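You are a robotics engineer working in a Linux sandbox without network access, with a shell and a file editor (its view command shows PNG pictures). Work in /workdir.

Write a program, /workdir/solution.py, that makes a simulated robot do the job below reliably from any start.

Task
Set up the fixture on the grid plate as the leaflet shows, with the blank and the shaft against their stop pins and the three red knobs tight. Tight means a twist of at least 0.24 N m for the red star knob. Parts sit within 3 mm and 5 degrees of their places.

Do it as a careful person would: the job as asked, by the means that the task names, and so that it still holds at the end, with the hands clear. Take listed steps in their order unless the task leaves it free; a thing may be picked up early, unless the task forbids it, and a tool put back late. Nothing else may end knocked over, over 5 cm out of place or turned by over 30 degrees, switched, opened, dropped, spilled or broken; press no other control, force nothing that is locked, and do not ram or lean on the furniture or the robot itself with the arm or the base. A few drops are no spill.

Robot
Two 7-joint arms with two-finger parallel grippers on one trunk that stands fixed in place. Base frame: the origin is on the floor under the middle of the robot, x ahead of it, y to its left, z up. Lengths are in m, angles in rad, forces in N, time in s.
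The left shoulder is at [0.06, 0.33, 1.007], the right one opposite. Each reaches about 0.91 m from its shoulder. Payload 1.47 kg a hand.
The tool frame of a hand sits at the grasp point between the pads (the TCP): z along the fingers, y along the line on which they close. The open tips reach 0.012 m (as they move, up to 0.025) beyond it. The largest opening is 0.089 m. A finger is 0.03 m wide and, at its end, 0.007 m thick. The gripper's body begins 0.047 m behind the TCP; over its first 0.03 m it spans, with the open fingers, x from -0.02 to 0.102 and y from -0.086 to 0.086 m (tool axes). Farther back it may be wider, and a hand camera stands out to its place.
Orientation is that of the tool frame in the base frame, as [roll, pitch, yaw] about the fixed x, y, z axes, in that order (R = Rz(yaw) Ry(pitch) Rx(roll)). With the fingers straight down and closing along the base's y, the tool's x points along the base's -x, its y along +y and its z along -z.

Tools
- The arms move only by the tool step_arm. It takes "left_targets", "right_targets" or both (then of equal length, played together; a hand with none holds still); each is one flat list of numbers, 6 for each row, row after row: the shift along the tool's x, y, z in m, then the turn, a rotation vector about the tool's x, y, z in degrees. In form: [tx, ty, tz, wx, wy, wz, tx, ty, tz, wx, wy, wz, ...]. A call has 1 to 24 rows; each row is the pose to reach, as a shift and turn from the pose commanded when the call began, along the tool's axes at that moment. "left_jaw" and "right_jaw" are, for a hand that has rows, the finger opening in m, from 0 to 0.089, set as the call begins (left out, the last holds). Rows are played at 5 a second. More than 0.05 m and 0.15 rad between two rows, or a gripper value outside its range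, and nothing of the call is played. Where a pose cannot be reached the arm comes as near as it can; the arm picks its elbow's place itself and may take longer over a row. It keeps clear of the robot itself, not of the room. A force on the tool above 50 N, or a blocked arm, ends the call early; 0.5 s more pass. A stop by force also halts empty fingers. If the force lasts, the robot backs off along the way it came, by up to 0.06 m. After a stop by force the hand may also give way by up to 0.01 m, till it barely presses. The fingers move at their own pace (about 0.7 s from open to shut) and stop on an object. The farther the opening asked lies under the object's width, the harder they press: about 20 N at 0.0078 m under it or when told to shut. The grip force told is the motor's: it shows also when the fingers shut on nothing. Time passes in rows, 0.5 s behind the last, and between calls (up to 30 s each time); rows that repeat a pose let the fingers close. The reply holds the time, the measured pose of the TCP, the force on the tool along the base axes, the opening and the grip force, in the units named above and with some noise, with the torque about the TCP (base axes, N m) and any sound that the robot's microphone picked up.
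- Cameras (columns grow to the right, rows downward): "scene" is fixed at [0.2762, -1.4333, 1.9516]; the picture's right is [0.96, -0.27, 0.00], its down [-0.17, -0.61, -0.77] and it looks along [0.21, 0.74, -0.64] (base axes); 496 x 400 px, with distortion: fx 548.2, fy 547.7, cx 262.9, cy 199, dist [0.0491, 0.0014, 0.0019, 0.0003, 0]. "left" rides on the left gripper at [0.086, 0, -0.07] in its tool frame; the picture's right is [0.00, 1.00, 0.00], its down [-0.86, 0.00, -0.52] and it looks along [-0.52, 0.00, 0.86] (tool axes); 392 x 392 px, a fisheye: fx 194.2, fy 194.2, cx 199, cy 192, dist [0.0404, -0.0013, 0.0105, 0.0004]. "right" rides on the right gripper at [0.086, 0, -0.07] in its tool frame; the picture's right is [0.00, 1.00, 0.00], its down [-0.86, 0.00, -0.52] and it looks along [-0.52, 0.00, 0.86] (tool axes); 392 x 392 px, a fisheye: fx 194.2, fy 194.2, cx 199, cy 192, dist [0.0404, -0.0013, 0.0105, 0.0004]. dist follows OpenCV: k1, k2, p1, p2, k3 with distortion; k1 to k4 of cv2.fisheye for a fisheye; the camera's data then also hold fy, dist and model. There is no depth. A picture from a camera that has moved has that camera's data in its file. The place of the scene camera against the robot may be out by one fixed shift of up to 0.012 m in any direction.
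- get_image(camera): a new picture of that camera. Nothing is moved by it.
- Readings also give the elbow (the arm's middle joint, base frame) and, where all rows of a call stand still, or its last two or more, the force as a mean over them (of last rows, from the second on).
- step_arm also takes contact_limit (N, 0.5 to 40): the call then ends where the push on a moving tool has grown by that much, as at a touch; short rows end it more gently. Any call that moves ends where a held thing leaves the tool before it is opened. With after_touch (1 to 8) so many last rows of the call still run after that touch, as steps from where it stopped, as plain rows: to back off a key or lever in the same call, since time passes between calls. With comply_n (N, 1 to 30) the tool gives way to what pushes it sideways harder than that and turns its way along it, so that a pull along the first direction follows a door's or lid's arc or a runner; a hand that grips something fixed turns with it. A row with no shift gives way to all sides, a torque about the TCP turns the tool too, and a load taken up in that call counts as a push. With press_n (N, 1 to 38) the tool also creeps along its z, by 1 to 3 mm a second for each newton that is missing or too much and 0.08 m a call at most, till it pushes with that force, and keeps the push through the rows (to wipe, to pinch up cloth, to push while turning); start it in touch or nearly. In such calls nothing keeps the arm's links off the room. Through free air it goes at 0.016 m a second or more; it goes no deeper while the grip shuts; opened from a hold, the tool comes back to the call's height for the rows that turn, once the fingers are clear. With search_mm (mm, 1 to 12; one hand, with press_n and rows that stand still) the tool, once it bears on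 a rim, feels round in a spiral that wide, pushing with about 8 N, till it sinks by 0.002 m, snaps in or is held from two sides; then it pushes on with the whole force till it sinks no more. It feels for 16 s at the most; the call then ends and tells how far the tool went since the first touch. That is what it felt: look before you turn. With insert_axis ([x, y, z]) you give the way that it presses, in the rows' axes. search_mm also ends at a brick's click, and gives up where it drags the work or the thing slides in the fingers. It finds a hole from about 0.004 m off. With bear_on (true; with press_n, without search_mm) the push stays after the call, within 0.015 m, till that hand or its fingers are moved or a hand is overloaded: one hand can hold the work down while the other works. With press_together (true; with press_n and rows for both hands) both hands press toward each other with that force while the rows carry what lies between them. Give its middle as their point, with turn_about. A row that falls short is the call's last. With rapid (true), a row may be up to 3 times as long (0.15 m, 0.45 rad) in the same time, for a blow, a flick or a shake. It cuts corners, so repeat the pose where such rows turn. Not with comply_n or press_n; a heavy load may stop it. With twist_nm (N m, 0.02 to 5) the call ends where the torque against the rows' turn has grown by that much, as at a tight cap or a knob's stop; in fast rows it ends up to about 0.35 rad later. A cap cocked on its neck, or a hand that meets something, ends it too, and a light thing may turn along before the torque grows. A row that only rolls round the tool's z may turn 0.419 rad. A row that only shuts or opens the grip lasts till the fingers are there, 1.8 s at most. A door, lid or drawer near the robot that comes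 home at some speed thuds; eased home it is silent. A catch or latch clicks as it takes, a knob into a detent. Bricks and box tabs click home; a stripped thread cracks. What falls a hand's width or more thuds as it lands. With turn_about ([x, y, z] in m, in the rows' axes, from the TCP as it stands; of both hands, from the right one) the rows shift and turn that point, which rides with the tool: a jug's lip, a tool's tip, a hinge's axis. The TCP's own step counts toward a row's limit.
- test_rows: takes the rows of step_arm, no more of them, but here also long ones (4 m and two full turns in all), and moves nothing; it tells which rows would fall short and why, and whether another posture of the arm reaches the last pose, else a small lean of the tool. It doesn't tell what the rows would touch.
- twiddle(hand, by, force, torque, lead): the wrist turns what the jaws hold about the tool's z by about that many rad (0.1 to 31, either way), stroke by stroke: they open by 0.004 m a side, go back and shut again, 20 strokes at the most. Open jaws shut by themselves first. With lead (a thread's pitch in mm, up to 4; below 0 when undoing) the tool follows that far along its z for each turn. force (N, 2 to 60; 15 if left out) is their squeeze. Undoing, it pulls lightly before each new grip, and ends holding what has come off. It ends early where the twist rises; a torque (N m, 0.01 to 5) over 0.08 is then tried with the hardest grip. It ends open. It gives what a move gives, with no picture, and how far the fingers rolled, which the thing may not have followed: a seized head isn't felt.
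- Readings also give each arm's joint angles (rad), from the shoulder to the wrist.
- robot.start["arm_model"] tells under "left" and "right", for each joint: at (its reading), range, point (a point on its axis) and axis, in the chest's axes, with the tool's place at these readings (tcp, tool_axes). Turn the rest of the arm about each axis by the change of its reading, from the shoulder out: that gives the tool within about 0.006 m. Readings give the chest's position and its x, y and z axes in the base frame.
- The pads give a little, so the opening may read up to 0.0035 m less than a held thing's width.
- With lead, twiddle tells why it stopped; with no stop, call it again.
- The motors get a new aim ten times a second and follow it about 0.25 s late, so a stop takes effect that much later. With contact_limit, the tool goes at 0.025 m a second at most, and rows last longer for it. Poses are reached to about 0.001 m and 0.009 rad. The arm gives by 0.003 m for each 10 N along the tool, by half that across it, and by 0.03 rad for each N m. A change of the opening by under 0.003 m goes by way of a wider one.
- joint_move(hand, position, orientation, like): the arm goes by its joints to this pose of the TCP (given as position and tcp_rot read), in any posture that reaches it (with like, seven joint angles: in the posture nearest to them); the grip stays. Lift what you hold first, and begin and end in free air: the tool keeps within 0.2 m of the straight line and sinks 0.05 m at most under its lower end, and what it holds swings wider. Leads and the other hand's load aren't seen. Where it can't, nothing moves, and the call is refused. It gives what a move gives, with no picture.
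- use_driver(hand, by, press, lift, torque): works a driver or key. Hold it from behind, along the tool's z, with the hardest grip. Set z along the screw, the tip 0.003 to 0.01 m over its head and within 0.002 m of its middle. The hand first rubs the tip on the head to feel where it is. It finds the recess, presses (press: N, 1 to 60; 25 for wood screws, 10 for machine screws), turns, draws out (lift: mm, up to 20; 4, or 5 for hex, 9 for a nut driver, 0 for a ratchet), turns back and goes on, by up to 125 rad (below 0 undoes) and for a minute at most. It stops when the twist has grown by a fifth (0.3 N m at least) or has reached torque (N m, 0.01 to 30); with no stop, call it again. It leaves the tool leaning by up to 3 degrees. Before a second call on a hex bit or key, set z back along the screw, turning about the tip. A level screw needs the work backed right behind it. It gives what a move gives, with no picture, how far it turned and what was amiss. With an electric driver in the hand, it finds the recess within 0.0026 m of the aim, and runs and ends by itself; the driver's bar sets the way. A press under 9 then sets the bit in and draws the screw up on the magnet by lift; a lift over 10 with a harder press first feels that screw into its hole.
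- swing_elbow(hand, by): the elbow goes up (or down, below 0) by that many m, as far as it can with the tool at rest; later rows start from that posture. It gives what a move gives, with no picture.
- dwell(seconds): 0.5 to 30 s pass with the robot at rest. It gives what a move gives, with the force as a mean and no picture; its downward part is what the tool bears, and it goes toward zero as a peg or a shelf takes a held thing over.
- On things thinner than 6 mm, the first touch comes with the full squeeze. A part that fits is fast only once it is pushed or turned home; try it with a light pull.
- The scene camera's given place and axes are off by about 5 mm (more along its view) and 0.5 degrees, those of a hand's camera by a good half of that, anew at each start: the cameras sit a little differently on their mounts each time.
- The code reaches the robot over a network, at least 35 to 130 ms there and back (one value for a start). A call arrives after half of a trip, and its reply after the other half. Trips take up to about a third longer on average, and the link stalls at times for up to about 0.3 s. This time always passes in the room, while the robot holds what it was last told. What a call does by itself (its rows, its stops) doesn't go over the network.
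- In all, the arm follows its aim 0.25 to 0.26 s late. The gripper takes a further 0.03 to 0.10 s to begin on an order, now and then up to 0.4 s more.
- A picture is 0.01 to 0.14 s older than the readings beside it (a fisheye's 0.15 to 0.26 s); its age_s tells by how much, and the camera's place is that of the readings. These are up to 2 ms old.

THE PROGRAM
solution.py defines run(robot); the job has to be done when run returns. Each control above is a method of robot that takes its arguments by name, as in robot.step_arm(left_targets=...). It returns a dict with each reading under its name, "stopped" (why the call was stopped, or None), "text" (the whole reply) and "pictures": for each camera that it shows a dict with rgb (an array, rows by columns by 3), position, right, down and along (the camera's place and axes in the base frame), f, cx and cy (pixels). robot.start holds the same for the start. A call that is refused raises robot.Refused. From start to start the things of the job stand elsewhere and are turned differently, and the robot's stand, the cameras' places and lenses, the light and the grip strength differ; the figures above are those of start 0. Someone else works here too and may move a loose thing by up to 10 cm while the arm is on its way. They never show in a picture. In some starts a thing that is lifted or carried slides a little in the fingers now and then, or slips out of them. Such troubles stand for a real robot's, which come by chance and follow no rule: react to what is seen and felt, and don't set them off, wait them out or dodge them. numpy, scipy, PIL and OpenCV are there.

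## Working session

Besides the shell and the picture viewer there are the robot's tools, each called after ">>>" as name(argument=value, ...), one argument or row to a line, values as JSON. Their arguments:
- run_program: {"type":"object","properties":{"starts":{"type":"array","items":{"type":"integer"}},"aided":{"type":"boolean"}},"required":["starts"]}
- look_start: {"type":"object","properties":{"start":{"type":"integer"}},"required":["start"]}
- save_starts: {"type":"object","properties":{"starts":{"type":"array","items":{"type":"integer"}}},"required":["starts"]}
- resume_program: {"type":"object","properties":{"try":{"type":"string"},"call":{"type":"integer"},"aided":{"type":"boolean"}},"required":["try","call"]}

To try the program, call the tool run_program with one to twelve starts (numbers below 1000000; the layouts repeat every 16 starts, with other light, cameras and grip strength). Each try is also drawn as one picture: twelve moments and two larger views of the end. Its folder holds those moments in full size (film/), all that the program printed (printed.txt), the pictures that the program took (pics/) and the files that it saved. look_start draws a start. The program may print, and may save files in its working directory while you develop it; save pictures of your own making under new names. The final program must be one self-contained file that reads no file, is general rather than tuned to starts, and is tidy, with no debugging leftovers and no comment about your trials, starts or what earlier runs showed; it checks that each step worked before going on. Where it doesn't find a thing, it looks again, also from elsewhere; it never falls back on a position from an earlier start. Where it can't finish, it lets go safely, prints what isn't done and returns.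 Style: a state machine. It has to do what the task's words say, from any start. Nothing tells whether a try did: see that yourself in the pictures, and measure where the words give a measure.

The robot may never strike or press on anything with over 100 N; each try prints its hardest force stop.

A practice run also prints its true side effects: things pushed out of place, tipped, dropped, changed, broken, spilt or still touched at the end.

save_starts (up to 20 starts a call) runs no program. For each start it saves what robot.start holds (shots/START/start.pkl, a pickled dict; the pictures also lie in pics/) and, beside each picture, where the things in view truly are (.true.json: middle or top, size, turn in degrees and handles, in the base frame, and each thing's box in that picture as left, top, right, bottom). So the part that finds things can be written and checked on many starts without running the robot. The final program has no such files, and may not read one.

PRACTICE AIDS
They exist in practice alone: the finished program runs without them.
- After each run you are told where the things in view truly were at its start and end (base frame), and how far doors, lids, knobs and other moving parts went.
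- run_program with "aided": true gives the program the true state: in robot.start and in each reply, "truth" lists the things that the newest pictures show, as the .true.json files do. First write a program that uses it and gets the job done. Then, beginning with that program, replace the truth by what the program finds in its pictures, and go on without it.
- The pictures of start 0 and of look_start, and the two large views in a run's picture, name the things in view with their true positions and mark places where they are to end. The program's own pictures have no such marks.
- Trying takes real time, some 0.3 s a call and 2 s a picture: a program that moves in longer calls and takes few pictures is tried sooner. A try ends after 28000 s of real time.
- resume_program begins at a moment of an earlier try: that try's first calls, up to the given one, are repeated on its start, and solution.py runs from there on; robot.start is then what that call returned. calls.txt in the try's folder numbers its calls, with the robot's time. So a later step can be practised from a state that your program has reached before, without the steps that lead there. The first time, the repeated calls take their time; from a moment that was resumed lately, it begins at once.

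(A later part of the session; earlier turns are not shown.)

```bash
cd /workdir && sed -n 1,400p src/g_job.py
```

```text
# ---------------------------------------------------------------- the job

class Step:
    """One line of the leaflet: a kind of part and its place in the plate's frame."""

    def __init__(self, kind, place):
        self.kind, self.place = kind, place
        self.thing, self.tries, self.tight_rounds = None, 0, 0
        self.overtravel = SNUG

    def is_done(self):
        return self.thing is not None and (self.kind is not KNOB or self.tight_rounds > 0)

    def __str__(self):
        row, column = np.round(self.place.p[:2] / PITCH).astype(int)
        return f'the {self.kind.name} at row {row}, column {column}'


SHAFT_LEVEL = 0.0182
STEPS = ([(PAD, Pose(hole(ij))) for ij in PAD_HOLES] + [(PIN, Pose(hole(ij))) for ij in PIN_HOLES]
         + [(POST, Pose(hole(ij))) for ij in POST_HOLES] + [(VEE, Pose(hole((i, -1)))) for i in (1, -1)]
         + [(SHAFT, flat(0.012, -PITCH, SHAFT_LEVEL)), (BLANK, flat(0.002, 0.084, PAD.high[2]))]
         + [(STRAP, flat(*hole(ij, CLAMP_LEVEL), yaw)) for ij, yaw in zip(STUDS, (180, 90, 0))]
         + [(KNOB, Pose(hole(ij, CLAMP_LEVEL + STRAP.high[2]))) for ij in STUDS])
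# No finger fits between the seated shaft and its stud, so the shaft is let go on the vees' far flank.
SHAFT_RELEASE = np.array([-0.005, 0.0055, 0.0055])
HEADROOM, BERTH, LOWEST_CARRY = 0.018, 0.025, 0.045
# The work is pushed this far past the place where it would just touch its pins, which have some play.
SNUG = np.array([0.0007, 0.0007, 0.0])
THREAD, LEAD = 0.009, 0.00125
TIGHT, FIRM = 0.26, 0.31
SURE, LIKELY = 0.78, 0.62
TRIES_PER_STEP = 20

# How far a part may be off its place in the plate's frame, from and to, and turned by how many degrees.
TOLERANCES = {BLANK: ((-0.0005, -0.0005, -0.003), (0.0022, 0.0022, 0.002), 2.0),
              SHAFT: ((-0.0008, -0.002, -0.002), (0.0020, 0.002, 0.002), 2.0),
              STRAP: ((-0.0024, -0.0024, -0.004), (0.0024, 0.0024, 0.003), 3.0),
              KNOB: ((-0.003, -0.003, -0.003), (0.003, 0.003, THREAD + 0.003), 8.0)}
PEG_TOLERANCE = ((-0.003, -0.003, -0.004), (0.003, 0.003, 0.004), 8.0)

# Where the hands look from: offset from the plate's middle, heading and tilt.
PLATE_LOOKS = {'right': [((-0.04, -0.02, 0.16), 20, 30), ((-0.06, 0.0, 0.14), -40, 10),
                         ((-0.06, -0.02, 0.14), 80, 10), ((-0.02, -0.02, 0.14), 20, 45)],
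               'left': [((-0.04, 0.05, 0.16), -25, 30), ((-0.07, 0.07, 0.14), 30, 15),
                        ((-0.07, 0.07, 0.14), -85, 15), ((-0.02, 0.05, 0.14), -25, 45)]}
RACK_LOOKS = [((-0.08, 0.34, 0.16), 0, 28), ((-0.16, 0.30, 0.13), 0, 30)]
BENCH_LOOKS = [((-0.20, -0.26, 0.15), 0, 28), ((-0.18, -0.40, 0.15), 0, 28),
               ((0.02, -0.36, 0.15), -10, 30), ((0.0, -0.24, 0.15), 10, 30)]
# From the plate's middle: where the bench is searched, and where a part may be set down for a new grip.
SEARCH_AREAS = [(x, y, 0.0) for x in (-0.10, 0.10) for y in np.arange(-0.5, 0.55, 0.2)]
SPOTS = [(-0.160, y, -PLATE_THICKNESS) for y in (0.0, 0.06, -0.06, 0.12)] + [
    (x, y, -PLATE_THICKNESS) for x in (-0.11, -0.02) for y in (-0.26, -0.36)]


class Job:
    """The state machine. Each state is a method that returns the next one; any Trouble leads to `recover`."""

    def __init__(self, robot):
        self.robot = robot
        self.arms = {name: Arm(robot, name) for name in ('right', 'left')}
        self.steps = [Step(*step) for step in STEPS]
        self.step = self.steps[0]
        self.furniture, self.stock, self.trail, self.phantoms, self.doubts = [], [], [], [], []
        self.plate = self.cradle = self.busy = self.move = self.held = self.stray = self.arrival = None
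        self.calibrated = self.straps_checked = False

    def run(self):
        state = self.unfold
        while state:
            print('==', state.__name__, self.step)  #D
            self.robot.tag = f'{state.__name__} {self.step.kind.name}'  #D
            try:
                state = state()
            except (Trouble, self.robot.Refused) as trouble:
                print(f'Trouble with {self.step}: {trouble}.')
                str(trouble) == 'drop' or builtins.print(int(self.robot.last['t']), state.__name__, self.step.kind.name[-5:], str(trouble)[:40])  #D
                self.step.tries += 1
                state = self.recover if self.step.tries <= TRIES_PER_STEP else self.give_up

    # ---- what is where

    def things(self):
        return self.furniture + self.stock + [step.thing for step in self.steps if step.thing]

    def place(self, step):
        return self.plate * step.place

    def spots(self):
        return self.plate(SPOTS)

    def free_places(self, kind, things):
        """Where a part may be set down as it lies, with a cost for each."""
        if kind is SHAFT and self.cradle:
            return [(0.0, self.cradle * flat(0, 0, CRADLE_LEVEL, yaw)) for yaw in (0, 180)]
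        return resting_places(kind, np.eye(3), self.spots(), things)

    def offset(self, step, thing):
        """How far a thing is from the step's place, along the plate's axes."""
        return (thing.pose.p - self.place(step).p) @ self.plate.R

    def is_in_place(self, step, thing):
        low, high, degrees = TOLERANCES.get(step.kind, PEG_TOLERANCE)
        offset, kind = self.offset(step, thing), thing.kind
        turned = wrap(thing.pose.yaw - self.place(step).yaw, kind.period) if kind.period else 0.0
        tilt = abs(np.degrees(thing.pose.R[2, 0])) if kind is SHAFT else thing.pose.tilt
        print('offset', kind.name, offset * 1000, round(turned, 1), round(tilt, 1))  #D
        return (kind is step.kind and np.all((low <= offset) & (offset <= high))
                and abs(turned) <= degrees and tilt <= degrees + 2)

    def is_only_turned(self, step, thing):
        return self.is_in_place(step, Thing(step.kind, Pose(thing.pose.p, self.place(step).R)))

    def mate(self, step, kind):
        """The step that puts a kind of part on the same stud."""
        return next(other for other in self.steps
                    if other.kind is kind and np.allclose(other.place.p[:2], step.place.p[:2]))

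    def holds(self):
        return self.held is not None and abs(self.move.arm.opening - self.move.grasp.width) < 0.004

    def expect_hold(self):
        if not self.holds():
            raise Trouble('the fingers do not hold it')

    # ---- getting about

    def bulk(self, opening):
        """Points on the hand and on what it holds, in the tool frame."""
        points = hand_points(round(opening, 3))
        return np.vstack([points, self.held(self.move.grasp.kind.points)]) if self.held else points

    def clear_level(self, *poses):
        """The height of the tool at which hand and load, turned as in any of the poses, pass over everything."""
        tallest = max([self.plate.p[2] + STUD_HEIGHT] + [thing.top for thing in self.things()])
        return tallest + HEADROOM + max(-(self.bulk(0.03) @ pose.R.T)[:, 2].min() for pose in poses)

    def carrying_level(self, pose):
        """The height of the tool at which hand and load pass over what stands near a pose."""
        points = pose(self.bulk(self.move.grasp.width))
        tops = np.full(len(points), self.furniture[0].top + LOWEST_CARRY)
        for thing in self.things():
            near = thing.gap(points + np.outer(thing.centre[2] - points[:, 2], UP)) < BERTH
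            tops[near] = np.maximum(tops[near], thing.top + HEADROOM)
        return pose.p[2] + (tops - points[:, 2]).max()

    def route(self, arm, goal):
        """The way to over the goal. A steep hand rights itself before it turns, and a load is kept low."""
        level = self.clear_level(arm.pose, goal)
        ends = []
        for pose in (arm.pose, goal):
            pose = within_reach(arm, pose.shifted(max(level - pose.p[2], 0) * UP))
            heading, tilt, _ = lean_of(pose.R)
            ends.append([pose, within_reach(arm, Pose(pose.p, lean(heading, 25)))] if tilt > STEEP else [pose])
        if not self.held:
            return ends[0][int(arm.pose.p[2] > level - 0.003):] + ends[1][::-1]
        poses = [arm.pose] + arm.path(ends[0][1:] + ends[1][::-1], 0.035)
        levels = np.maximum.accumulate([self.carrying_level(pose) for pose in poses + poses[-1:]])[1:]
        return [within_reach(arm, Pose((*pose.p[:2], max(z, arm.pose.p[2])), pose.R)) for pose, z in zip(poses, levels)]

    def park(self, arm):
        arm.go(*self.route(arm, arm.home), arm.home, rest=0, tolerance=0.05)
        with contextlib.suppress(self.robot.Refused):
            arm.unfold()

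    def travel(self, arm, goal, jaw=None):
        """Takes a hand to the goal, with the other hand parked."""
        if self.busy not in (None, arm):
            self.park(self.busy)
        self.busy = arm
        route = self.route(arm, goal)
        stopped = arm.follow(route, jaw=jaw, rest=3)
        if arm.is_wound():
            print('WOUND', arm.read('joint angles'))  #D
            self.park(arm)
        if stopped or not arm.is_at(route[-1], 0.004):
            arm.go(*self.route(arm, goal), jaw=jaw, rest=3)
        if not arm.is_at(goal, 0.004):
            arm.go(goal, step=0.02, rest=3)

    def look_from(self, arm, offset, heading, tilt):
        self.travel(arm, Pose(self.plate.p + offset, lean(heading, tilt)), jaw=0.089)
        return arm.look()

    def look_round(self, point):
        """Pictures of a spot from four sides."""
        arm = min(self.arms.values(), key=lambda a: np.linalg.norm(point - a.shoulder) - 0.06 * (a is self.busy))
        heading = bearing(arm, point)
        R = lean(heading, 12 if np.linalg.norm((point - arm.shoulder)[:2]) < 0.70 else 30)
        views = []
        for ahead, aside in ((-0.05, -0.08), (-0.12, 0), (-0.05, 0.08), (0, 0)):
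            x, y, _ = point + yawed(heading) @ [ahead, aside, 0]
            tool = Pose((min(x, self.plate.p[0] + PLATE_HALF[0]), y, self.clear_level(Pose(R=R))), R)
            self.travel(arm, within_reach(arm, tool, EASY_REACH), jaw=0.089)
            views.append(arm.look())
        return views

    def glimpse_plate(self):
        """The plate's rough pose: from the scene camera, or else from a hand passing high over the bench."""
        plate = None if self.step.tries else spot_plate(View(self.robot.start['pictures']['scene']))
        arm = self.busy = self.arms['right']
        for y in (-0.30, -0.10, 0.10):
            if plate is None:
                arm.go(Pose((0.60, y, arm.home.p[2]), lean(0, 25)), rest=3)
                plate = spot_plate(arm.look())
        if plate is None:
            raise Trouble('the grid plate is not to be seen')
        return plate

    def observe(self, step):
        """The step's part as pictures from all round show it at its place, or None."""
        place = self.place(step)
        pose, support = fit(step.kind, place, self.look_round(place.p), ALL_BUT_ROLL, (5, 4, 2.5, 1.5, 1.5))
        print('sits', round(support, 2))  #D
        self.robot.compare(Thing(step.kind, pose))  #D
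        return Thing(step.kind, pose) if support > 0.35 else None

    def descend(self, arm, tool):
        """Lowers the open fingers round a part and shuts them."""
        if arm.follow([tool], step=0.01, contact_limit=5):
            arm.snags.append(tool)
            raise Trouble('the fingers met something on the way down')
        arm.trim(tool)
        arm.grip(0)

    def rise(self, arm):
        arm.go(arm.pose.shifted(HOVER * UP), step=0.02, rest=3)

    # ---- states: getting to know the bench

    def unfold(self):
        for arm in self.arms.values():
            arm.unfold()
        return self.find_plate

    def find_plate(self):
        """Finds the plate, and with its pattern of holes the true places of the hand cameras."""
        self.plate = self.glimpse_plate()
        views = {name: [self.look_from(arm, *look) for look in PLATE_LOOKS[name]] for name, arm in self.arms.items()}
        rough = spot_plate(views['right'][0]) or spot_plate(views['left'][0]) or self.plate
        self.plate, mounts, misfit = calibrate(views, rough, {name: arm.mount for name, arm in self.arms.items()})
        print('plate', self.plate.p, self.plate.yaw, misfit)  #D
        if misfit > 0.5:
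            raise Trouble('the grid plate does not match its pictures')
        for name, mount in mounts.items():
            self.arms[name].mount = mount
        foot = self.plate.shifted(-PLATE_THICKNESS * UP)
        self.furniture = [Thing(BENCH, foot), Thing(PLATE, foot)]
        self.furniture += [Thing(PLATE_CLAMP, foot * flat(0, side * 0.160, 0)) for side in (-1, 1)]
        self.furniture += [Thing(STUD, self.plate * Pose(hole(ij))) for ij in STUDS]
        self.calibrated = True
        return self.survey_bench

    def survey_bench(self):
        """Finds the loose parts beside the plate."""
        views = [self.look_from(self.arms['right'], *look) for look in BENCH_LOOKS]
        low, high = self.plate([(-0.24, -0.62, 0), (0.28, -0.07, 0)])
        self.stock = [thing for thing in self.stock if thing.kind.upright.pegs or thing is self.stray]
        for kind in (BLANK, SHAFT, KNOB, STRAP):
            wanted = (sum(step.kind is kind and not step.thing for step in self.steps)
                      - sum(thing.kind.upright is kind for thing in self.stock))
            for merit, thing in seek(kind, views, low, high, self.things(), fallen=False)[:wanted] if wanted else []:
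                print('found', kind.name, thing.pose.p, thing.pose.yaw, merit)  #D
                if merit > LIKELY:
                    self.stock.append(thing)
                    if kind is SHAFT and self.cradle is None:
                        self.cradle = flat(*thing.pose.p[:2], self.furniture[0].top, thing.pose.yaw)
                        self.furniture.append(Thing(CRADLE, self.cradle))
        return self.choose

    def survey_rack(self):
        """Finds the rack, and with it the parts in its slots."""
        views = [self.look_from(self.arms['left'], *look) for look in RACK_LOOKS]
        low, high = self.plate([(-0.27, 0.13, 0), (0.18, 0.63, 0)])
        rack, support = max((fit(RACK, pose, views) for _, pose in hunt(RACK, self.furniture[0].top, views, low, high, 3)),
                            key=lambda fitted: fitted[1], default=(None, 0.0))
        print('rack', rack and (rack.p, rack.yaw), support)  #D
        if support < 0.5:
            raise Trouble('the rack is not to be seen')
        rack = flat(*rack.p, wrap(rack.yaw, 180))
        self.furniture.append(Thing(RACK, rack))
        self.stock += [Thing(kind, rack * flat(*xy, RACK_THICKNESS)) for kind, xy in RACK_SLOTS]
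        return self.choose

    def search(self):
        """Looks for the step's part: first where it was last, then ever farther over the bench."""
        step, place = self.step, self.place(self.step)
        near = self.trail[-1] if self.trail else place.p
        areas = sorted(self.plate(SEARCH_AREAS), key=lambda area: np.linalg.norm(area - near))
        best, searched = (LIKELY, None), []
        for area in self.trail[::-1] + areas:
            if any(np.linalg.norm((area - other)[:2]) < 0.05 for other in searched):
                continue
            searched.append(area)
            views = self.look_round(area)
            likely = [Thing(step.kind, place)] if np.linalg.norm((area - place.p)[:2]) < 0.1 else []
            for merit, thing in seek(step.kind, views, area - 0.13, area + 0.13, self.things(), likely)[:2]:
                print('maybe', thing.centre, round(merit, 2), np.round(thing.note, 2))  #D
                if merit < LIKELY - 0.1 or best[0] > SURE:
                    break
                close = views if np.linalg.norm((thing.centre - area)[:2]) < 0.04 else self.look_round(thing.centre)
                for merit, thing in seek(step.kind, close, thing.centre - 0.02, thing.centre + 0.02, self.things(), [thing])[:1]:
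                    print('close', [(round(m, 2), ([t.kind.upright] + t.kind.upright.fallen).index(t.kind), round(t.pose.tilt)) for m, t in seek.rated[:6]], np.round(thing.note, 2))  #D
                    merit -= 0.1 * sum(np.linalg.norm(thing.centre - phantom) < 0.01 for phantom in self.phantoms)
                    best = max(best, (merit, thing), key=lambda rated: rated[0])
            if best[0] > SURE:
                break
        thing = best[1]
        if thing is None:
            step.tries += TRIES_PER_STEP // 3
            raise Trouble('it is nowhere to be seen')
        print('FOUND', thing.kind.name, ([step.kind] + step.kind.fallen).index(thing.kind), thing.centre, round(thing.pose.yaw), round(thing.pose.tilt), round(best[0], 2))  #D
        self.robot.compare(thing)  #D
        self.trail = [thing.centre]
        if self.is_in_place(step, thing):
            return self.run_down if step.kind is KNOB else self.accept
        self.stray = thing
        self.stock.append(thing)
        return self.survey_bench if step.tries % 4 == 3 and not step.kind.pegs else self.choose

    # ---- states: moving a part

    def choose(self):
        self.move = None
        if not any(thing.kind is RACK for thing in self.furniture):
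            return self.survey_rack
        step = next((step for step in self.steps if not step.thing), None)
        if step is None:
            return self.choose_knob
        if step.kind is KNOB and not self.straps_checked:
            return self.check_straps
        self.step = step
        return self.plan if any(thing.kind.upright is step.kind for thing in self.stock) else self.search

    def plan(self):
        """Chooses the next move: to the part's place if that can be done, or else one that prepares it."""
        self.step.tries += 1
        if self.step.tries > TRIES_PER_STEP:
            return self.give_up
        kind, place, things, arms = self.step.kind, self.place(self.step), self.things(), self.arms.values()
        sources = [self.stray] if self.stray else [thing for thing in self.stock if thing.kind is kind]
        others = [thing for thing in things if thing is not sources[0]]
        upright, level = sources[0].kind is kind, sources[0].pose.tilt < 8
        move, self.arrival = Move(), {BLANK: self.lay_blank, SHAFT: self.lay_shaft, STRAP: self.slip_on,
                                      KNOB: self.screw_on}.get(kind, self.insert)
        if upright and level:
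            move = plan_fitting(arms, sources, place.shifted(self.plate.R @ SHAFT_RELEASE) if kind is SHAFT else place, things)
            for other in self.steps:
                if move.cost > 4 and kind.pegs and other.kind is kind and other is not self.step and not other.thing:
                    first = plan_fitting(arms, sources, self.place(other), things)
                    first.cost += 1.5 + plan_fitting(arms, [Thing(kind, self.place(other))], place, things).cost
                    move = min(move, first, key=lambda m: m.cost)
        elif level:
            move, self.arrival = plan_roll(arms, sources[0], self.spots(), others), self.set_down
        if move.cost > (6 if upright else 2):
            fetch = plan_fetch(arms, sources[0], self.free_places(sources[0].kind, others), others)
            if fetch.cost + 0.5 < move.cost:
                move, self.arrival = fetch, self.set_down
        if move.cost == np.inf:
            self.stock.remove(sources[0])
            self.stray, self.trail = None, [sources[0].centre]
            self.phantoms.append(sources[0].centre)
            raise Trouble('there is no way to take hold of it')
        self.move = move
        print('plan', round(move.cost, 2), self.arrival.__name__, move.arm.name, np.round(lean_of((move.start * move.grasp.tool).R)), np.round(lean_of((move.end * move.grasp.tool).R)), round(move.grasp.width, 4), move.start.p, move.end.p)  #D
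        return self.approach

    def approach(self):
        """Hovers over the part and makes sure that it is still there."""
        move, arm, kind = self.move, self.move.arm, self.move.thing.kind
        hover = (move.start * move.grasp.tool).shifted(HOVER * UP)
        wide = min(move.grasp.open + 0.02, 0.089)
        self.travel(arm, hover, wide if crowding(hover, wide, self.things()) < 1 else move.grasp.open)
        view = arm.look()
        pose, support = fit(kind, move.start, [view], floor=move.start.p[2] if kind.pegs else -np.inf)
        merit, shift = 0.6 * support + 0.4 * likeness(kind, pose, [view]), np.linalg.norm(pose.p - move.start.p)
        print('refit', (pose.p - move.start.p) * 1000, round(pose.yaw - move.start.yaw, 1), round(support, 2), round(merit, 2))  #D
        is_stray, self.stray = move.thing is self.stray, None
        self.stock.remove(move.thing)
        self.trail = [move.thing.centre]
        if not is_stray and (support < 0.4 or merit < 0.55 or shift > 0.004):
            self.move = None
            return self.search
        if not is_stray and not kind.pegs:
            move.start = pose
        return self.pick

    def pick(self):
        move, arm = self.move, self.move.arm
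        tool = move.start * move.grasp.tool
        arm.go(tool.shifted(0.035 * UP), jaw=move.grasp.open)
        self.descend(arm, tool)
        print('width', arm.opening, (arm.pose.p - tool.p) * 1000)  #D
        if not -0.0025 < arm.opening - move.grasp.width < 0.004:
            self.phantoms.append(move.thing.centre)
            raise Trouble('the fingers did not close on it')
        meant = move.grasp.tool.inv()
        self.held = meant.shifted(((arm.pose.inv() * move.start).p - meant.p) * [1, 0, 1])
```

```bash
cd /workdir && sed -n 401,760p src/g_job.py; cat src/x_debug.py
```

```text
        arm.go(arm.pose.shifted(0.02 * UP), step=0.008, rest=0)
        self.expect_hold()
        return self.carry

    def carry(self):
        move, arm = self.move, self.move.arm
        tool = move.end * self.held.inv()
        self.travel(arm, tool.shifted((self.carrying_level(tool) - tool.p[2]) * UP))
        self.expect_hold()
        self.trail.append(move.end.p)
        self.robot.in_hand(self)  #D
        return self.arrival

    def lower(self, tool, height):
        """Brings the held part down to a height over a pose of the tool. True if it met something before."""
        arm = self.move.arm
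        if arm.follow([tool.shifted(height * UP)], step=0.005, contact_limit=5):
            return True
        arm.trim(tool.shifted(height * UP))
        return False

    def sink(self, entry):
        """Lowers the held part into or over its mate, which it meets `entry` above its place."""
        arm, tool = self.move.arm, self.move.end * self.held.inv()
        if not self.lower(tool, entry + 0.002):
            arm.feel(-(entry + 0.004) * UP, 7)
        print('sink', (arm.pose.p - tool.p) * 1000)  #D
        if arm.pose.p[2] - tool.p[2] > 0.006:
            arm.search(10, 4)
            print('searched', (arm.pose.p - tool.p) * 1000)  #D
        self.expect_hold()
        if arm.pose.p[2] - tool.p[2] > 0.006:
            raise Trouble('it does not go home')

    def insert(self):
        self.sink(PEG_LENGTH)
        return self.release

    def slip_on(self):
        self.sink(STUD_HEIGHT - CLAMP_LEVEL)
        return self.release

    def lay_blank(self):
        """Lowers the blank to just over its pads, slides it up to the pins and sets it down."""
        arm, tool = self.move.arm, self.move.end * self.held.inv()
        x, y, _ = self.plate.R.T
        clear = tool.shifted(-0.002 * x - 0.003 * y)
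        arm.go(Pose((*clear.p[:2], arm.pose.p[2]), clear.R))
        self.lower(clear, 0.050)
        arm.feel((tool.p[2] + 0.002 - arm.pose.p[2]) * UP, 5)
        if arm.pose.p[2] - tool.p[2] > 0.006:
            raise Trouble('it met something on the way down')
        for way in (y, x):
            arm.creep(tool.p + self.plate.R @ self.step.overtravel, way)
        print('blank', (arm.pose.p - tool.p) * 1000)  #D
        arm.feel(-0.006 * UP, 4, 0.001)
        print('blank', (arm.pose.p - tool.p) * 1000)  #D
        self.expect_hold()
        return self.release

    def lay_shaft(self):
        arm, tool = self.move.arm, self.move.end * self.held.inv()
        self.lower(tool, 0.045)
        arm.feel((tool.p[2] - 0.003 - arm.pose.p[2]) * UP, 4)
        print('down', (arm.pose.p - tool.p) * 1000)  #D
        self.expect_hold()
        if arm.pose.p[2] - tool.p[2] > 0.005:
            raise Trouble('it met something on the way down')
        self.held = None
        arm.grip(self.move.grasp.width + 0.004)
        arm.go(arm.pose.shifted(0.06 * UP), step=0.005)
        return self.push_shaft

    def push_shaft(self):
        """Pushes the shaft along its vees up to the stop pin, with the shut fingers."""
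        arm, ahead = self.arms['right'], self.plate.R[:, 0]
        R = lean(self.plate.yaw, 25)
        end = self.place(self.step)([SHAFT.low[0] + self.step.overtravel[0], 0, SHAFT.middle])
        touch = Pose(end - R @ [FINGER_HALF_WIDTH, 0, tip_depth(0)], R)
        start = touch.shifted(-0.016 * ahead)
        self.travel(arm, start.shifted(0.06 * UP), jaw=0)
        if arm.feel(-0.06 * UP, 4, 0.01):
            raise Trouble('there is no room behind it')
        arm.creep(touch.p, ahead)
        print('push', (arm.pose.p - touch.p) * 1000)  #D
        arm.go(start, start.shifted(0.06 * UP), rest=3)
        return self.check

    def set_down(self):
        """Sets the held part down on the bench, to take it anew."""
        arm, tool = self.move.arm, self.move.end * self.held.inv()
        if not self.lower(tool, 0.004):
            arm.feel(-0.007 * UP, 2.5, 0.001)
        print('down', (arm.pose.p - tool.p) * 1000)  #D
        self.held = None
        arm.grip(self.move.grasp.loose)
        self.rise(arm)
        self.move = None
        return self.search

    def release(self):
        self.held = None
        self.move.arm.grip(self.move.grasp.loose)
        self.rise(self.move.arm)
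        return self.check_peg if self.step.kind.pegs else self.check

    def check_peg(self):
        """Looks whether the pegged part stands where it was put, which may be a halfway place."""
        kind, move, self.move = self.step.kind, self.move, None
        pose, support = fit(kind, move.end, [move.arm.look()], floor=self.plate.p[2])
        print('placed', (pose.p - move.end.p) * 1000, round(support, 2))  #D
        if support < 0.4 or np.linalg.norm(pose.p - move.end.p) > 0.003:
            raise Trouble('it does not stand where it was put')
        if np.linalg.norm(move.end.p - self.place(self.step).p) < 0.001:
            return self.accept
        self.stock.append(Thing(kind, move.end))
        return self.choose

    def check(self):
        """Looks whether the work or a strap sits in its place, and goes on to right a small miss."""
        step, place, self.move = self.step, self.place(self.step), None
        thing = self.observe(step)
        if thing and self.is_in_place(step, thing):
            return self.accept
        step.tries += 1
        if thing and step.tries < TRIES_PER_STEP:
            miss = SNUG - self.offset(step, thing)
            if np.abs(miss).max() < 0.004:
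                step.overtravel = np.clip(step.overtravel + 0.6 * miss, 0, 3 * SNUG)
            pushed = Thing(step.kind, thing.pose.shifted(miss[0] * self.plate.R[:, 0]))
            if step.kind is SHAFT and miss[0] > 0 and self.is_in_place(step, pushed):
                return self.push_shaft
            if step.kind is STRAP and self.is_only_turned(step, thing):
                return self.square
        raise Trouble('it does not sit in its place')

    def accept(self):
        self.step.thing = Thing(self.step.kind, self.place(self.step))
        self.trail, self.phantoms = [], []
        for arm in self.arms.values():
            arm.snags = []
        return self.choose

    def check_straps(self):
        """Before the knobs go on: a loose strap may have been turned since it was put on."""
        for step in self.steps:
            if step.kind is STRAP and not self.mate(step, KNOB).thing:
                thing = self.observe(step)
                if not (thing and self.is_in_place(step, thing)):
                    self.step, step.thing, self.trail = step, None, [self.place(step).p]
                    return self.check
        self.straps_checked = True
        return self.choose

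    def square(self):
        """Turns a strap that sits askew on its stud back into line, by closing the fingers on one of its ends."""
        step, place, knob = self.step, self.place(self.step), self.mate(self.step, KNOB)
        self.move = plan_squaring(self.arms.values(), place, [t for t in self.things() if t is not step.thing])
        if self.move.grasp is None:
            raise Trouble('there is no room to set it straight')
        arm, tool = self.move.arm, place * self.move.grasp.tool
        print('square', arm.name, lean_of(tool.R), self.move.grasp.tool.p, self.move.cost)  #D
        self.travel(arm, tool.shifted(HOVER * UP), jaw=self.move.grasp.open)
        self.descend(arm, tool)
        arm.grip(self.move.grasp.open)
        self.rise(arm)
        if knob.thing:
            self.step = knob
            return self.run_down
        return self.check

    # ---- states: the knobs

    def stroke(self, arm, tool, sweep, height):
        """Turns the gripped knob through the sweep, down along its thread. True once it has seated."""
        rows = [(stance * tool).shifted((height - LEAD * SWEEP_STEP * k / 360) * UP) for k, stance in enumerate(sweep)]
        stopped = arm.play(rows[1:] + rows[-1:], origin=rows[0], twist_nm=0.15)
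        print('stroke', stopped)  #D
        return bool(stopped)

    def knob_grasp(self):
        """The arm, grasp and sweep for turning the step's knob on its stud."""
        arm, things = self.arms['right'], [thing for thing in self.things() if thing is not self.step.thing]
        options = [(cost, grasp, grasp.sweep(arm, self.place(self.step), things)) for cost, grasp in grasps(KNOB)]
        _, grasp, sweep = min(options, key=lambda option: option[0] + 20 / (len(option[2]) + 0.1))
        if len(sweep) < 6:
            raise Trouble('there is no room to turn it')
        return arm, grasp, sweep

    def screw_on(self):
        """Sets the knob on its stud, starts it on the thread, and tries with a light pull that it has caught."""
        arm, tool = self.move.arm, self.held.inv()
        sweep = self.move.grasp.sweep(arm, self.place(self.step), self.things())
        for _ in range(2):
            if not self.lower(sweep[0] * tool, THREAD + 0.003) and not arm.feel(-0.008 * UP, 4, 0.001):
                raise Trouble('it did not meet its stud')
            height = (arm.pose * self.held).p[2] - sweep[0].p[2]
            print('down', height, len(sweep))  #D
            self.stroke(arm, tool, sweep, height)
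            self.expect_hold()
            before = arm.pose
            arm.feel(0.003 * UP, 5, 0.001)
            caught = arm.pose.p[2] - before.p[2] < 0.0015
            print('pull', caught, (arm.pose.p - before.p) * 1000, arm.force)  #D
            if caught:
                self.held = None
                arm.grip(self.move.grasp.open + 0.002)
                self.rise(arm)
                return self.run_down
            arm.go(arm.pose.shifted(0.010 * UP))
        raise Trouble('it does not catch the thread')

    def run_down(self):
        """Turns the knob, stroke by stroke, till it seats on the strap."""
        arm, grasp, sweep = self.knob_grasp()
        self.move = Move(0.0, arm, grasp)
        drop = LEAD * SWEEP_STEP * (len(sweep) - 1) / 360
        back = [(stance * grasp.tool).shifted(drop * UP) for stance in sweep[::-1]]
        self.travel(arm, back[-1].shifted(HOVER * UP), jaw=grasp.open + 0.002)
        self.descend(arm, back[-1])
        for count in range(int(1.5 * THREAD / drop)):
            if abs(arm.opening - grasp.width) > 0.004:
                raise Trouble('the fingers did not close on it')
            seated = self.stroke(arm, grasp.tool, sweep, drop)
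            arm.grip(grasp.open + 0.002)
            if seated:
                print('turns', (count + 1) * drop / LEAD)  #D
                self.rise(arm)
                return self.accept
            arm.play(back[1:] + back[-1:], origin=back[0].shifted(-drop * UP))
            if not arm.is_at(back[-1], 0.002):
                arm.trim(back[-1])
            arm.grip(0)
        raise Trouble('it does not seat')

    def loosen(self):
        """Eases the knob over the step's strap by one stroke."""
        strap, self.step = self.step, self.mate(self.step, KNOB)
        self.step.tight_rounds = 0
        arm, grasp, sweep = self.knob_grasp()
        self.move = Move(0.0, arm, grasp)
        rows = [stance * grasp.tool for stance in sweep[::-1]]
        self.travel(arm, rows[0].shifted(HOVER * UP), jaw=grasp.open + 0.002)
        self.descend(arm, rows[0])
        arm.play(rows[1:] + rows[-1:], origin=rows[0])
        arm.grip(grasp.open + 0.002)
        self.rise(arm)
        self.step = strap
        return self.square

    def choose_knob(self):
        """Goes round the knobs twice, since tightening one clamp can ease another."""
        self.step = min((step for step in self.steps if step.kind is KNOB), key=lambda step: step.tight_rounds)
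        return self.tighten if self.step.tight_rounds < 2 else self.inspect

    def tighten(self):
        """Turns the seated knob on degree by degree, till the wrist feels a firm twist."""
        step, (arm, grasp, sweep) = self.step, self.knob_grasp()
        self.move = Move(0.0, arm, grasp)
        tool = sweep[max(len(sweep) // 2 - 5, 0)] * grasp.tool
        self.travel(arm, tool.shifted(HOVER * UP), jaw=grasp.open + 0.002)
        self.descend(arm, tool)
        twists, held = [0.0], 0.0
        while len(twists) < min(80, SWEEP_STEP * (len(sweep) - 1)) and held < FIRM:
            twists.append(arm.nudge(-1.0, self.place(step).p))
            held = max(held, min(twists[-2:]))
        step.held = getattr(step, 'held', []) + [round(float(held), 2)]  #D
        print('twists', np.round(twists, 2).tolist(), arm.read('grasp_force'))  #D
        arm.grip(grasp.open + 0.002)
        self.rise(arm)
        if held < TIGHT:
            step.thing, step.tight_rounds, self.trail = None, 0, [self.place(step).p]
            raise Trouble('it is not tight')
        step.tight_rounds += 1
        return self.choose

    # ---- states: when something has gone wrong, and the end

    def recover(self):
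        """Gets the hand clear. A part still in it is set down for a new grip; any other is looked for."""
        if not self.calibrated:
            return self.unfold
        arm, move = self.busy, self.move
        self.straps_checked = False
        if self.holds() and not arm.feel(0.025 * UP, 12, 0.005):
            things = self.things()
            R = np.eye(3) if move.end.tilt < 45 else turn(np.pi / 2 * Y)
            places = self.free_places(move.grasp.kind, things) if move.end.tilt < 45 else resting_places(
                move.grasp.kind, R, self.spots(), things)
            _, end = best_place(arm, move.grasp, places, things)
            if end:
                move.end, self.arrival = end, self.set_down
                return self.carry
        if self.held:
            self.trail.append((arm.pose * self.held).p)
        self.held = self.move = None
        if move and move.arm is arm:
            arm.grip(max(arm.opening, move.grasp.loose))
        arm.feel(max(self.clear_level(arm.pose) - arm.pose.p[2], 0) * UP, 15, 0.01)
        if arm.is_wound():
            self.park(arm)
        return self.search if self.trail and not self.stray and not self.step.thing else self.choose

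    def inspect(self):
        """A last look at the straps and the work. A strap that has turned under its knob is set straight."""
        self.doubts = []
        for step in self.steps[::-1]:
            if step.kind in (SHAFT, BLANK, STRAP):
                thing = self.observe(step)
                if thing and self.is_in_place(step, thing):
                    continue
                step.tries += 4
                if thing and step.kind is STRAP and self.is_only_turned(step, thing) and step.tries < TRIES_PER_STEP:
                    self.step = step
                    return self.loosen
                self.doubts.append(step)
        return self.finish

    def give_up(self):
        """Lowers a part that is still held till it rests on something, and lets go."""
        arm = self.busy
        with contextlib.suppress(Trouble, self.robot.Refused):
            if self.holds():
                arm.feel((self.furniture[0].top - arm.pose.p[2]) * UP, 4, 0.005)
            if self.move:
                self.held = None
                arm.grip(max(arm.opening, self.move.grasp.loose))
                self.rise(arm)
        return self.finish

    def finish(self):
        with contextlib.suppress(Trouble, self.robot.Refused):
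            if self.busy:
                self.park(self.busy)
        left = [str(step) for step in self.steps if not step.is_done() or step in self.doubts]
        print('Not done: ' + '; '.join(left) + '.' if left else 'The fixture is set up and the knobs are tight.')
        builtins.print('left', len(left), left[:2], 'twists', [getattr(s, 'held', 0) for s in self.steps if s.kind is KNOB])  #D


def run(robot):
    Job(robot).run()


import pickle, builtins
_log = open('log.txt', 'w')
def print(*a): builtins.print(*a, file=_log, flush=True)
np.set_printoptions(precision=4, suppress=True, linewidth=200)
class Spy:
    """dev only: logs calls, keeps pictures"""
    def __init__(s, robot):
        s.r = robot; s.start = robot.start; s.Refused = robot.Refused; s.last = robot.start; s.n = 0; s.np = 0; s.h = 'right'; s.tag = ''; s.truth = robot.start.get('truth')
    def true_of(s, kind, centre):
        key = kind.name.split()[-1] if kind.name not in ('strap clamp', 'vee block') else kind.name.split()[0]
        T = [t for t in s.truth or [] if key in t['name']]
        return min(T, key=lambda t: np.linalg.norm(np.array(t['centre']) - centre), default=None)
    def compare(s, thing):
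        k = thing.kind.upright; P = thing.pose * thing.kind.frame
        c = P((k.points.min(0) + k.points.max(0)) / 2); t = s.true_of(k, c)
        if t: print('truth - seen', np.round((np.array(t['centre']) - c) * 1000, 1), 'tilt', t.get('tilt'), round(P.tilt), 'yaw', t['yaw'], round(P.yaw, 1))
    def in_hand(s, job):
        if s.truth is None: return
        arm = job.move.arm; v = arm.look(); kind = job.move.grasp.kind; pose = v.tool * job.held
        ahead = unit(v.tool.R[:, 0] * [1, 1, 0]); seen, support = fit(kind, pose, [v], np.array([[*ahead, 0, 0, 0]]))
        print('in hand', round((seen.p - pose.p) @ ahead * 1000, 1), round(support, 2), arm.opening); s.compare(Thing(kind, pose))
    def __getattr__(s, name):
        fn = getattr(s.r, name)
        def call(**kw):
            r = fn(**kw); s.n += 1
            if name == 'get_image':
                h = kw['camera']; p = dict(r['pictures'][h]); p.update(cam=h, tag=s.tag, n=s.n, truth=r.get('truth'), state={k: v for k, v in s.last.items() if k not in ('pictures', 'text', 'truth', 'arm_model')})
                s.truth = r.get('truth'); f = open(f'pics{s.np // 50:02d}.pkl', 'ab'); pickle.dump(p, f); f.close(); print(f'  #{s.n} pic {s.np} {h}'); s.np += 1
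                return r
            s.last = r
            h = kw.get('hand') or ('left' if 'left_targets' in kw else 'right' if 'right_targets' in kw else s.h); s.h = h
            if h + '_position' not in r: print(f'  #{s.n}', name, r['text']); return r
            R = Rotation.from_euler('xyz', r[h + '_tcp_rot']).as_matrix()
            opt = {k: (np.round(v, 4).tolist() if not isinstance(v, (str, bool)) else v) for k, v in kw.items() if not k.endswith('targets') and k not in ('hand', 'like', 'position', 'orientation')}
            extra = [l for l in r['text'].split('\n') if not l.startswith(('t:', 'left_', 'right_', 'chest', 'left joints', 'right joints')) and l != r['stopped']]
            print(f"  #{s.n} {r['t']} {name[:4]} {h[0]} n{len(kw.get(h + '_targets', [])) // 6} {r[h + '_position']} {np.round(lean_of(R), 1).tolist()} F{r[h + '_wrist_force']} T{r[h + '_ft_torque']} o{r[h + '_opening']} g{r[h + '_grasp_force']} q{np.round(r[h + '_joint angles'], 1).tolist()}", opt or '', (r['stopped'] or '').replace('stopped in row','STOP').replace('the force on the tool changed by as much as was asked; the commanded pose now lies on the row\'s line, as far along as the tool got','touch').replace(' (right hand)','').replace(' (left hand)',''), extra or '')
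            return r
        return call
_run = run
def run(robot):
    try: _run(Spy(robot))
    except Exception:
        import traceback; print(traceback.format_exc()); builtins.print(traceback.format_exc()[-200:])
```

```bash
cd /workdir && ls && ls tries 2>/dev/null | tail -30; cat lg lg2; cat t18.py t19.py t20.py t26.py; cat e8.py
```

```text
base.py
build.py
cal005.pkl
dev.py
e0.py
e1.py
e2.py
e3.py
e5.py
e6.py
e7.py
e8.py
ed.py
kin.py
lg
lg2
pics
q.py
r0.py
r1.py
runs
sheet.py
shots
solution.py
src
src_022
src_old19
start0
t1.py
t10.py
t11.py
t12.py
t13.py
t14.py
t15.py
t16.py
t17.py
t18.py
t19.py
t2.py
t20.py
t21.py
t22.py
t23.py
t24.py
t25.py
t26.py
t27.py
t3.py
t4.py
t5.py
t6.py
t7.py
t8.py
t9.py
tools.py
v
#!/bin/bash
grep -v '^  #' /workdir/runs/$1*/log.txt | grep -v '^== \(choose\|appro\|pick\|carry\|insert\|release\|check\)' | cut -c1-200
#!/bin/bash
# lg2 RUN FROM TO : condensed log between two patterns
grep -v '^  #' /workdir/runs/$1*/log.txt | sed -n "/$2/,/$3/p" | grep -v '^== \(choose\|appro\|pick\|carry\|insert\|release\|check\|recover\|search\|accept\|set_down\|plan\)\|^offset\|^in hand' | sed 's/np.float64//g; s/truth - seen/T/; s/Trouble with the .*: /!! /' | cut -c1-150
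from dev import *
from t15 import drops
import time
g=src('a_head','b_view','c_plate','d_parts'); globals().update(g)
K={k.name:k for k in (PAD,PIN,POST,VEE,BLANK,SHAFT,STRAP,KNOB)}
def world(run):
    P,nom,view=setup2(g,run,0)
    views={'right':[view(i) for i in range(4)],'left':[view(i) for i in range(4,8)]}
    plate,m,_=calibrate(views,spot_plate(views['right'][0]),nom)
    bench=plate.p[2]-PLATE_THICKNESS
    rv=[view(8,m),view(9,m)]
    rack=fit(RACK,hunt(RACK,bench,rv,(0.45,0.05),(0.9,0.55),1)[0][1],rv)[0]; rack=flat(*rack.p,wrap(rack.yaw,180))
    F=[Thing(BENCH,flat(*plate.p[:2],bench)),Thing(PLATE,plate.shifted(-PLATE_THICKNESS*UP)),Thing(RACK,rack)]
    F+=[Thing(PLATE_CLAMP,plate*flat(0,s*0.16,-PLATE_THICKNESS)) for s in (-1,1)]+[Thing(STUD,plate*Pose(hole(ij))) for ij in STUDS]
    return P,(lambda i:view(i,m)),plate,rack,F
if __name__=='__main__':
  ims=[]
  for run in sys.argv[1:]:
    P,view,plate,rack,F=world(run); _,D=drops(run)
    known=[Thing(k,rack*flat(*xy,RACK_THICKNESS)) for k,xy in RACK_SLOTS]; last=10
    H={PAD:PAD_HOLES,PIN:PIN_HOLES,POST:POST_HOLES}
    for i,name,c,new in D:
        kind=K[name]
        # bookkeeping from the log: remove picked slots, add placed
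        L=open(f'runs/{run}/log.txt').read(); L=L[:L.index(f'pic {i} ')]
        import re
        stock=list(known); placed=[]
        plans=re.findall(r'== plan (.*)\nplan \S+ \S+ \S+ \[(.*?)\] \S+ \[(.*?)\]((?:.|\n)*?)(?=== plan|\Z)',L)
        for nm,a,b,rest in plans:
            a=np.array(a.split(),float); b=np.array(b.split(),float)
            stock=[t for t in stock if np.linalg.norm(t.pose.p-a)>0.005]; placed=[t for t in placed if np.linalg.norm(t.pose.p-a)>0.005]
            if 'placed' in rest: placed.append(Thing(K[nm],Pose(b)))
        if not kind.pegs:
            fs=re.findall(r'found (.*?) \[(.*?)\] (\S+)',L); picked=[np.array(a.split(),float) for _,a,_,_ in plans]
            for nm,a,yaw in fs:
                a=np.array(a.split(),float)
                if min(np.linalg.norm(a-q) for q in picked)>0.005: stock.append(Thing(K[nm],flat(*a[:2],0.74+0.008*(nm=='shaft'),float(yaw))))
        lost=globals().setdefault('lost'+run,[])
        V=[view(i+k) for k in range(3)]
        t0=time.time(); R=seek(kind,V,c-0.13,c+0.13,F+stock+placed+lost); dt=time.time()-t0
        m,t=R[0]
        other=[(m2,t2) for m2,t2 in R if np.linalg.norm(t2.centre-t.centre)>0.015]
        alt=[(m2,t2) for m2,t2 in R if np.linalg.norm(t2.centre-t.centre)<=0.015 and t2.kind is not t.kind]
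        way=([kind]+kind.fallen).index(t.kind)
        print(run[-2:],i,name[:9],f'way{way} m{m:.2f}',np.round(t.note,2),np.round(t.centre[:2]-c,3),f'z{t.pose.p[2]:.3f} tilt{t.pose.tilt:.0f} alt {alt[0][0] if alt else 0:.2f} other {other[0][0] if other else 0:.2f} {dt:.0f}s',[(np.round(np.array(q['centre'][:2])-c,3).tolist(),q.get('tilt',0)) for q in new])
        if m>0.55: lost.append(t)
        row=[]
        for v in V[1:]:
            u=np.clip(v.project(t.centre).astype(int),50,342); im=draw(v,[(t.kind,t.pose)],k=2)[2*u[1]-100:2*u[1]+100,2*u[0]-100:2*u[0]+100].copy(); row.append(im)
        im=np.hstack(row); cv2.putText(im,f'{run[-2:]} {i} {name} w{way} {m:.2f}',(2,12),0,0.45,(255,255,0),1); ims.append(im)
  ims+=[ims[0]*0]*(-len(ims)%4)
  save('a',np.vstack([np.hstack(ims[k:k+4]) for k in range(0,len(ims),4)]))
from dev import *
import time,builtins
g=src('a_head','b_view','c_plate','d_parts','e_arm','f_plan','g_job'); g['builtins']=builtins; globals().update(g)
np.set_printoptions(precision=3,suppress=True,linewidth=200)
LOG=[]
g['print']=lambda *a: LOG.append(a)
class Fake:
    Refused=KeyError
    def __init__(s,st): s.start=load(st)
def job_for(s):
    J=Job(Fake(s)); T=truth0(s)
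    J.plate=flat(0.72,-0.08,0.762); foot=J.plate.shifted(-PLATE_THICKNESS*UP)
    J.furniture=[Thing(BENCH,foot),Thing(PLATE,foot)]+[Thing(PLATE_CLAMP,foot*flat(0,side*0.160,0)) for side in (-1,1)]+[Thing(STUD,J.plate*Pose(hole(ij))) for ij in STUDS]
    pads=[t for t in T if 'pad' in t['name']]; yaw=wrap(pads[0]['yaw']+90,180)
    c=np.mean([t['centre'] for t in pads],0); rack=flat(*(c-yawed(yaw)@[-0.0582,0.051,0])[:2],0.74,yaw)
    J.furniture.append(Thing(RACK,rack)); J.stock=[Thing(k,rack*flat(*xy,RACK_THICKNESS)) for k,xy in RACK_SLOTS]
    for t in T:
        c=np.array(t['centre'])
        if 'blank' in t['name']: J.stock.append(Thing(BLANK,flat(*c[:2],0.74,t['yaw']+90)))
        if 'shaft' in t['name']:
            J.stock.append(Thing(SHAFT,flat(*c[:2],0.748,t['yaw']+90))); J.cradle=flat(*c[:2],0.74,t['yaw']+90); J.furniture.append(Thing(CRADLE,J.cradle))
        if 'strap' in t['name']: J.stock.append(Thing(STRAP,flat(*c[:2],0.74,t['yaw'])))
        if 'knob' in t['name']: J.stock.append(Thing(KNOB,flat(*c[:2],0.74)))
    rng=np.random.default_rng(s)
    for k in (STRAP,KNOB):
        while sum(t.kind is k for t in J.stock)<3:
            t=Thing(k,flat(rng.uniform(.55,.72),rng.uniform(-.55,-.27),0.74,-90))
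            if min(o.gap(t.pose(k.points)).min() for o in J.things() if o.kind is not BENCH)>0.02: J.stock.append(t)
    J.straps_checked=True
    return J
def do_plan(J):
    t=time.time(); J.plan(); dt=time.time()-t; m=J.move
    a=lean_of((m.start*m.grasp.tool).R); b=lean_of((m.end*m.grasp.tool).R)
    return f"{J.step.kind.name.split()[-1][:5]}:{J.arrival.__name__[:4]}:{m.arm.name[0]}{m.cost:.1f}/t{a[1]:.0f}({dt:.0f}s)"
if __name__=='__main__':
  for s in map(int,sys.argv[1:]):
    J=job_for(s); out=[]
    for _ in range(30):
        if J.choose().__name__!='plan': break
        try: out.append(do_plan(J))
        except Trouble as e: out.append(f'TROUBLE {J.step} {e}'); break
        m=J.move; J.stock.remove(m.thing); J.stray=None
        if J.arrival.__name__=='set_down': J.stray=Thing(m.thing.kind,m.end); J.stock.append(J.stray)
        elif J.step.kind.pegs and np.linalg.norm(m.end.p-J.place(J.step).p)>0.001: J.stock.append(Thing(J.step.kind,m.end)); out[-1]+='RELAY'
        else: J.accept()
    builtins.print(s,' '.join(out),flush=True)
from t19 import *
KINDS=[PAD,PIN,POST,VEE,SHAFT,BLANK,STRAP,KNOB]
def rekind(kind,pose):
    """the way of lying that a part at this pose has"""
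    P=pose*kind.frame; up=kind.upright; down=P.R.T@-UP
    best=None
    for w in [up]+up.fallen:
        wd=w.frame.R.T@-UP
        if up.period==0 : score=-abs(wd[2]-down[2])
        else: score=wd@down if up.period==360 or abs(down[2])>0.7 and up is not BLANK else abs(wd@down)
        if best is None or score>best[0]+1e-6: best=(score,w)
    w=best[1]
    # yaw: match the axis
    if up.period==0 or up is VEE:
        a=P.R[:,2] if abs(down[2])<0.7 else P.R[:,0]; b=w.frame.R[:,2] if abs(down[2])<0.7 else w.frame.R[:,0]
    else:
        k=0 if abs(down[0])<0.7 else 2; a=P.R[:,k]; b=w.frame.R[:,k]
    yaw=np.degrees(np.arctan2(a[1],a[0])-np.arctan2(b[1],b[0]))
    c=P(up.middle*UP); z=0.74+PEG_LENGTH*bool(w.pegs)+0.008*(up is SHAFT)
    return Thing(w,flat(c[0],c[1],z,yaw))
def advance(J,kind):
    for st in J.steps:
        if st.kind is kind: J.step=st; return
        J.stock.remove(next(t for t in J.stock if t.kind is st.kind)); st.thing=Thing(st.kind,J.place(st))
if __name__=='__main__':
  rng=np.random.default_rng(int(sys.argv[1]))
  for kind in KINDS:
    print(kind.name,[None if rolling_grasp(w) is None else round(rolling_grasp(w).width,3) for w in kind.fallen],[len(makeshift_grasps(w)) for w in [kind]+kind.fallen])
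    for wi,w in enumerate([kind]+kind.fallen):
      for rep in range(int(sys.argv[2])):
        s=rng.integers(16); J=job_for(s); advance(J,kind)
        src_=next(t for t in J.stock if t.kind is kind); J.stock.remove(src_)
        for _ in range(1000):
            a=rng.uniform(0,1)**2; c=src_.pose.p*(1-a)+J.place(J.step).p*a+rng.normal(0,0.03,3)
            if c[0]<0.53: continue
            floor=max((f for f in J.furniture if f.kind in FLOORS and f.gap(np.array([[c[0],c[1],0.7]]))[0]<0),key=lambda f:f.top)
            t=Thing(w,flat(c[0],c[1],floor.top+PEG_LENGTH*bool(w.pegs),rng.uniform(0,360)))
            if min(o.gap(t.pose(w.points)).min() for o in J.things() if o is not floor and o.kind is not BENCH)>0.0005: break
        J.stray=t; J.stock.append(t); out=[]
        for _ in range(7):
            try: out.append(do_plan(J))
            except Trouble as e: out.append(f'TROUBLE'); break
            if J.arrival.__name__!='set_down': break
            m=J.move; J.stock.remove(m.thing); J.stray=rekind(m.thing.kind,m.end); J.stock.append(J.stray); out[-1]+='>w%d'%([kind]+kind.fallen).index(J.stray.kind)
        print('  w',wi,'L',s,floor.kind.name,t.pose.p[:2],round(t.pose.yaw),' '.join(o.split(':',1)[-1] for o in out),flush=True)
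from t19 import *
J=job_for(int(sys.argv[1]))
for _ in range(30):
    if J.choose().__name__!='plan': break
    do_plan(J); m=J.move; J.stock.remove(m.thing); arm=m.arm
    tool=(m.start*m.grasp.tool).shifted(0.02*UP); J.held=m.grasp.tool.inv()
    arm.reading={f'{arm.name}_position':tool.p,f'{arm.name}_tcp_rot':Rotation.from_matrix(tool.R).as_euler('xyz')}
    end=m.end*m.grasp.tool; t=time.time(); goal=end.shifted((J.carrying_level(end)-end.p[2])*UP); R=J.route(arm,goal); t=time.time()-t
    low=[int(1000*(p(J.held(m.grasp.kind.points))[:,2].min()-0.74)) for p in R+[goal]]
    builtins.print(J.step.kind.name[-5:],low,len(arm.path(R,0.04)),f'{t:.1f}s'); J.held=None
    if J.step.kind.pegs and np.linalg.norm(m.end.p-J.place(J.step).p)>0.001: J.stock.append(Thing(J.step.kind,m.end))
    else: J.accept()
# dev: lets parts go on the way, to exercise the recoveries
TRIES_PER_STEP = 12
DROP_CHANCE = {PAD: .5, PIN: .45, POST: .5, VEE: .4, SHAFT: .6, BLANK: .5, STRAP: .5, KNOB: .5}
class TestJob(Job):
    askew = True
    def __init__(s, robot):
        super().__init__(robot); s.rng = np.random.default_rng(int(abs(robot.start['left_position'][0]) * 1e6) + SEED); s.dropped = set()
    def carry(s):
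        m, rng = s.move, s.rng; arm = m.arm; kind = s.step.kind
        first = s.step not in s.dropped; s.dropped.add(s.step)
        if not first or rng.random() > DROP_CHANCE[kind]:
            if s.askew and s.step is s.steps[16] and s.arrival == s.slip_on: m.end = m.end * flat(0, 0, 0, 8)
            return super().carry()
        tool = m.end * s.held.inv(); goal = tool.shifted((s.clear_level(tool) - tool.p[2]) * UP)
        rows = arm.path(s.route(arm, goal), 0.04); early = rng.random() < 0.5
        k = min(rng.integers(1, 5) if early else rng.integers(4, max(len(rows), 5)), len(rows) - 1, 20)
        arm.play(rows[:k]); c = (arm.pose * s.held).p
        arm.play(rows[k:k + 4] + rows[k:k + 4][-1:], jaw=min(0.089, m.grasp.width + 0.012)); arm.grip(0)
        print('DROP', kind.name, c); builtins.print('D', end='')
        raise Trouble('drop')
    def check(s):
        if s.askew and s.step is s.steps[16]: s.askew = False; s.straps_checked = True; s.move = None; return s.accept
        return super().check()
    def check_straps(s): s.straps_checked = True; return s.choose
    def give_up(s):
        builtins.print('GIVE UP', s.step); print('GIVE UP', s.step)
        if s.holds() or s.step.kind is KNOB or not s.calibrated: return super().give_up()
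        s.stock = [t for t in s.stock if t is not s.stray]; s.stray = s.move = None
        return s.accept
SEED = 0
def run(robot):
    try: TestJob(Spy(robot)).run()
    except Exception:
        import traceback; print(traceback.format_exc()); builtins.print(traceback.format_exc()[-300:])
```

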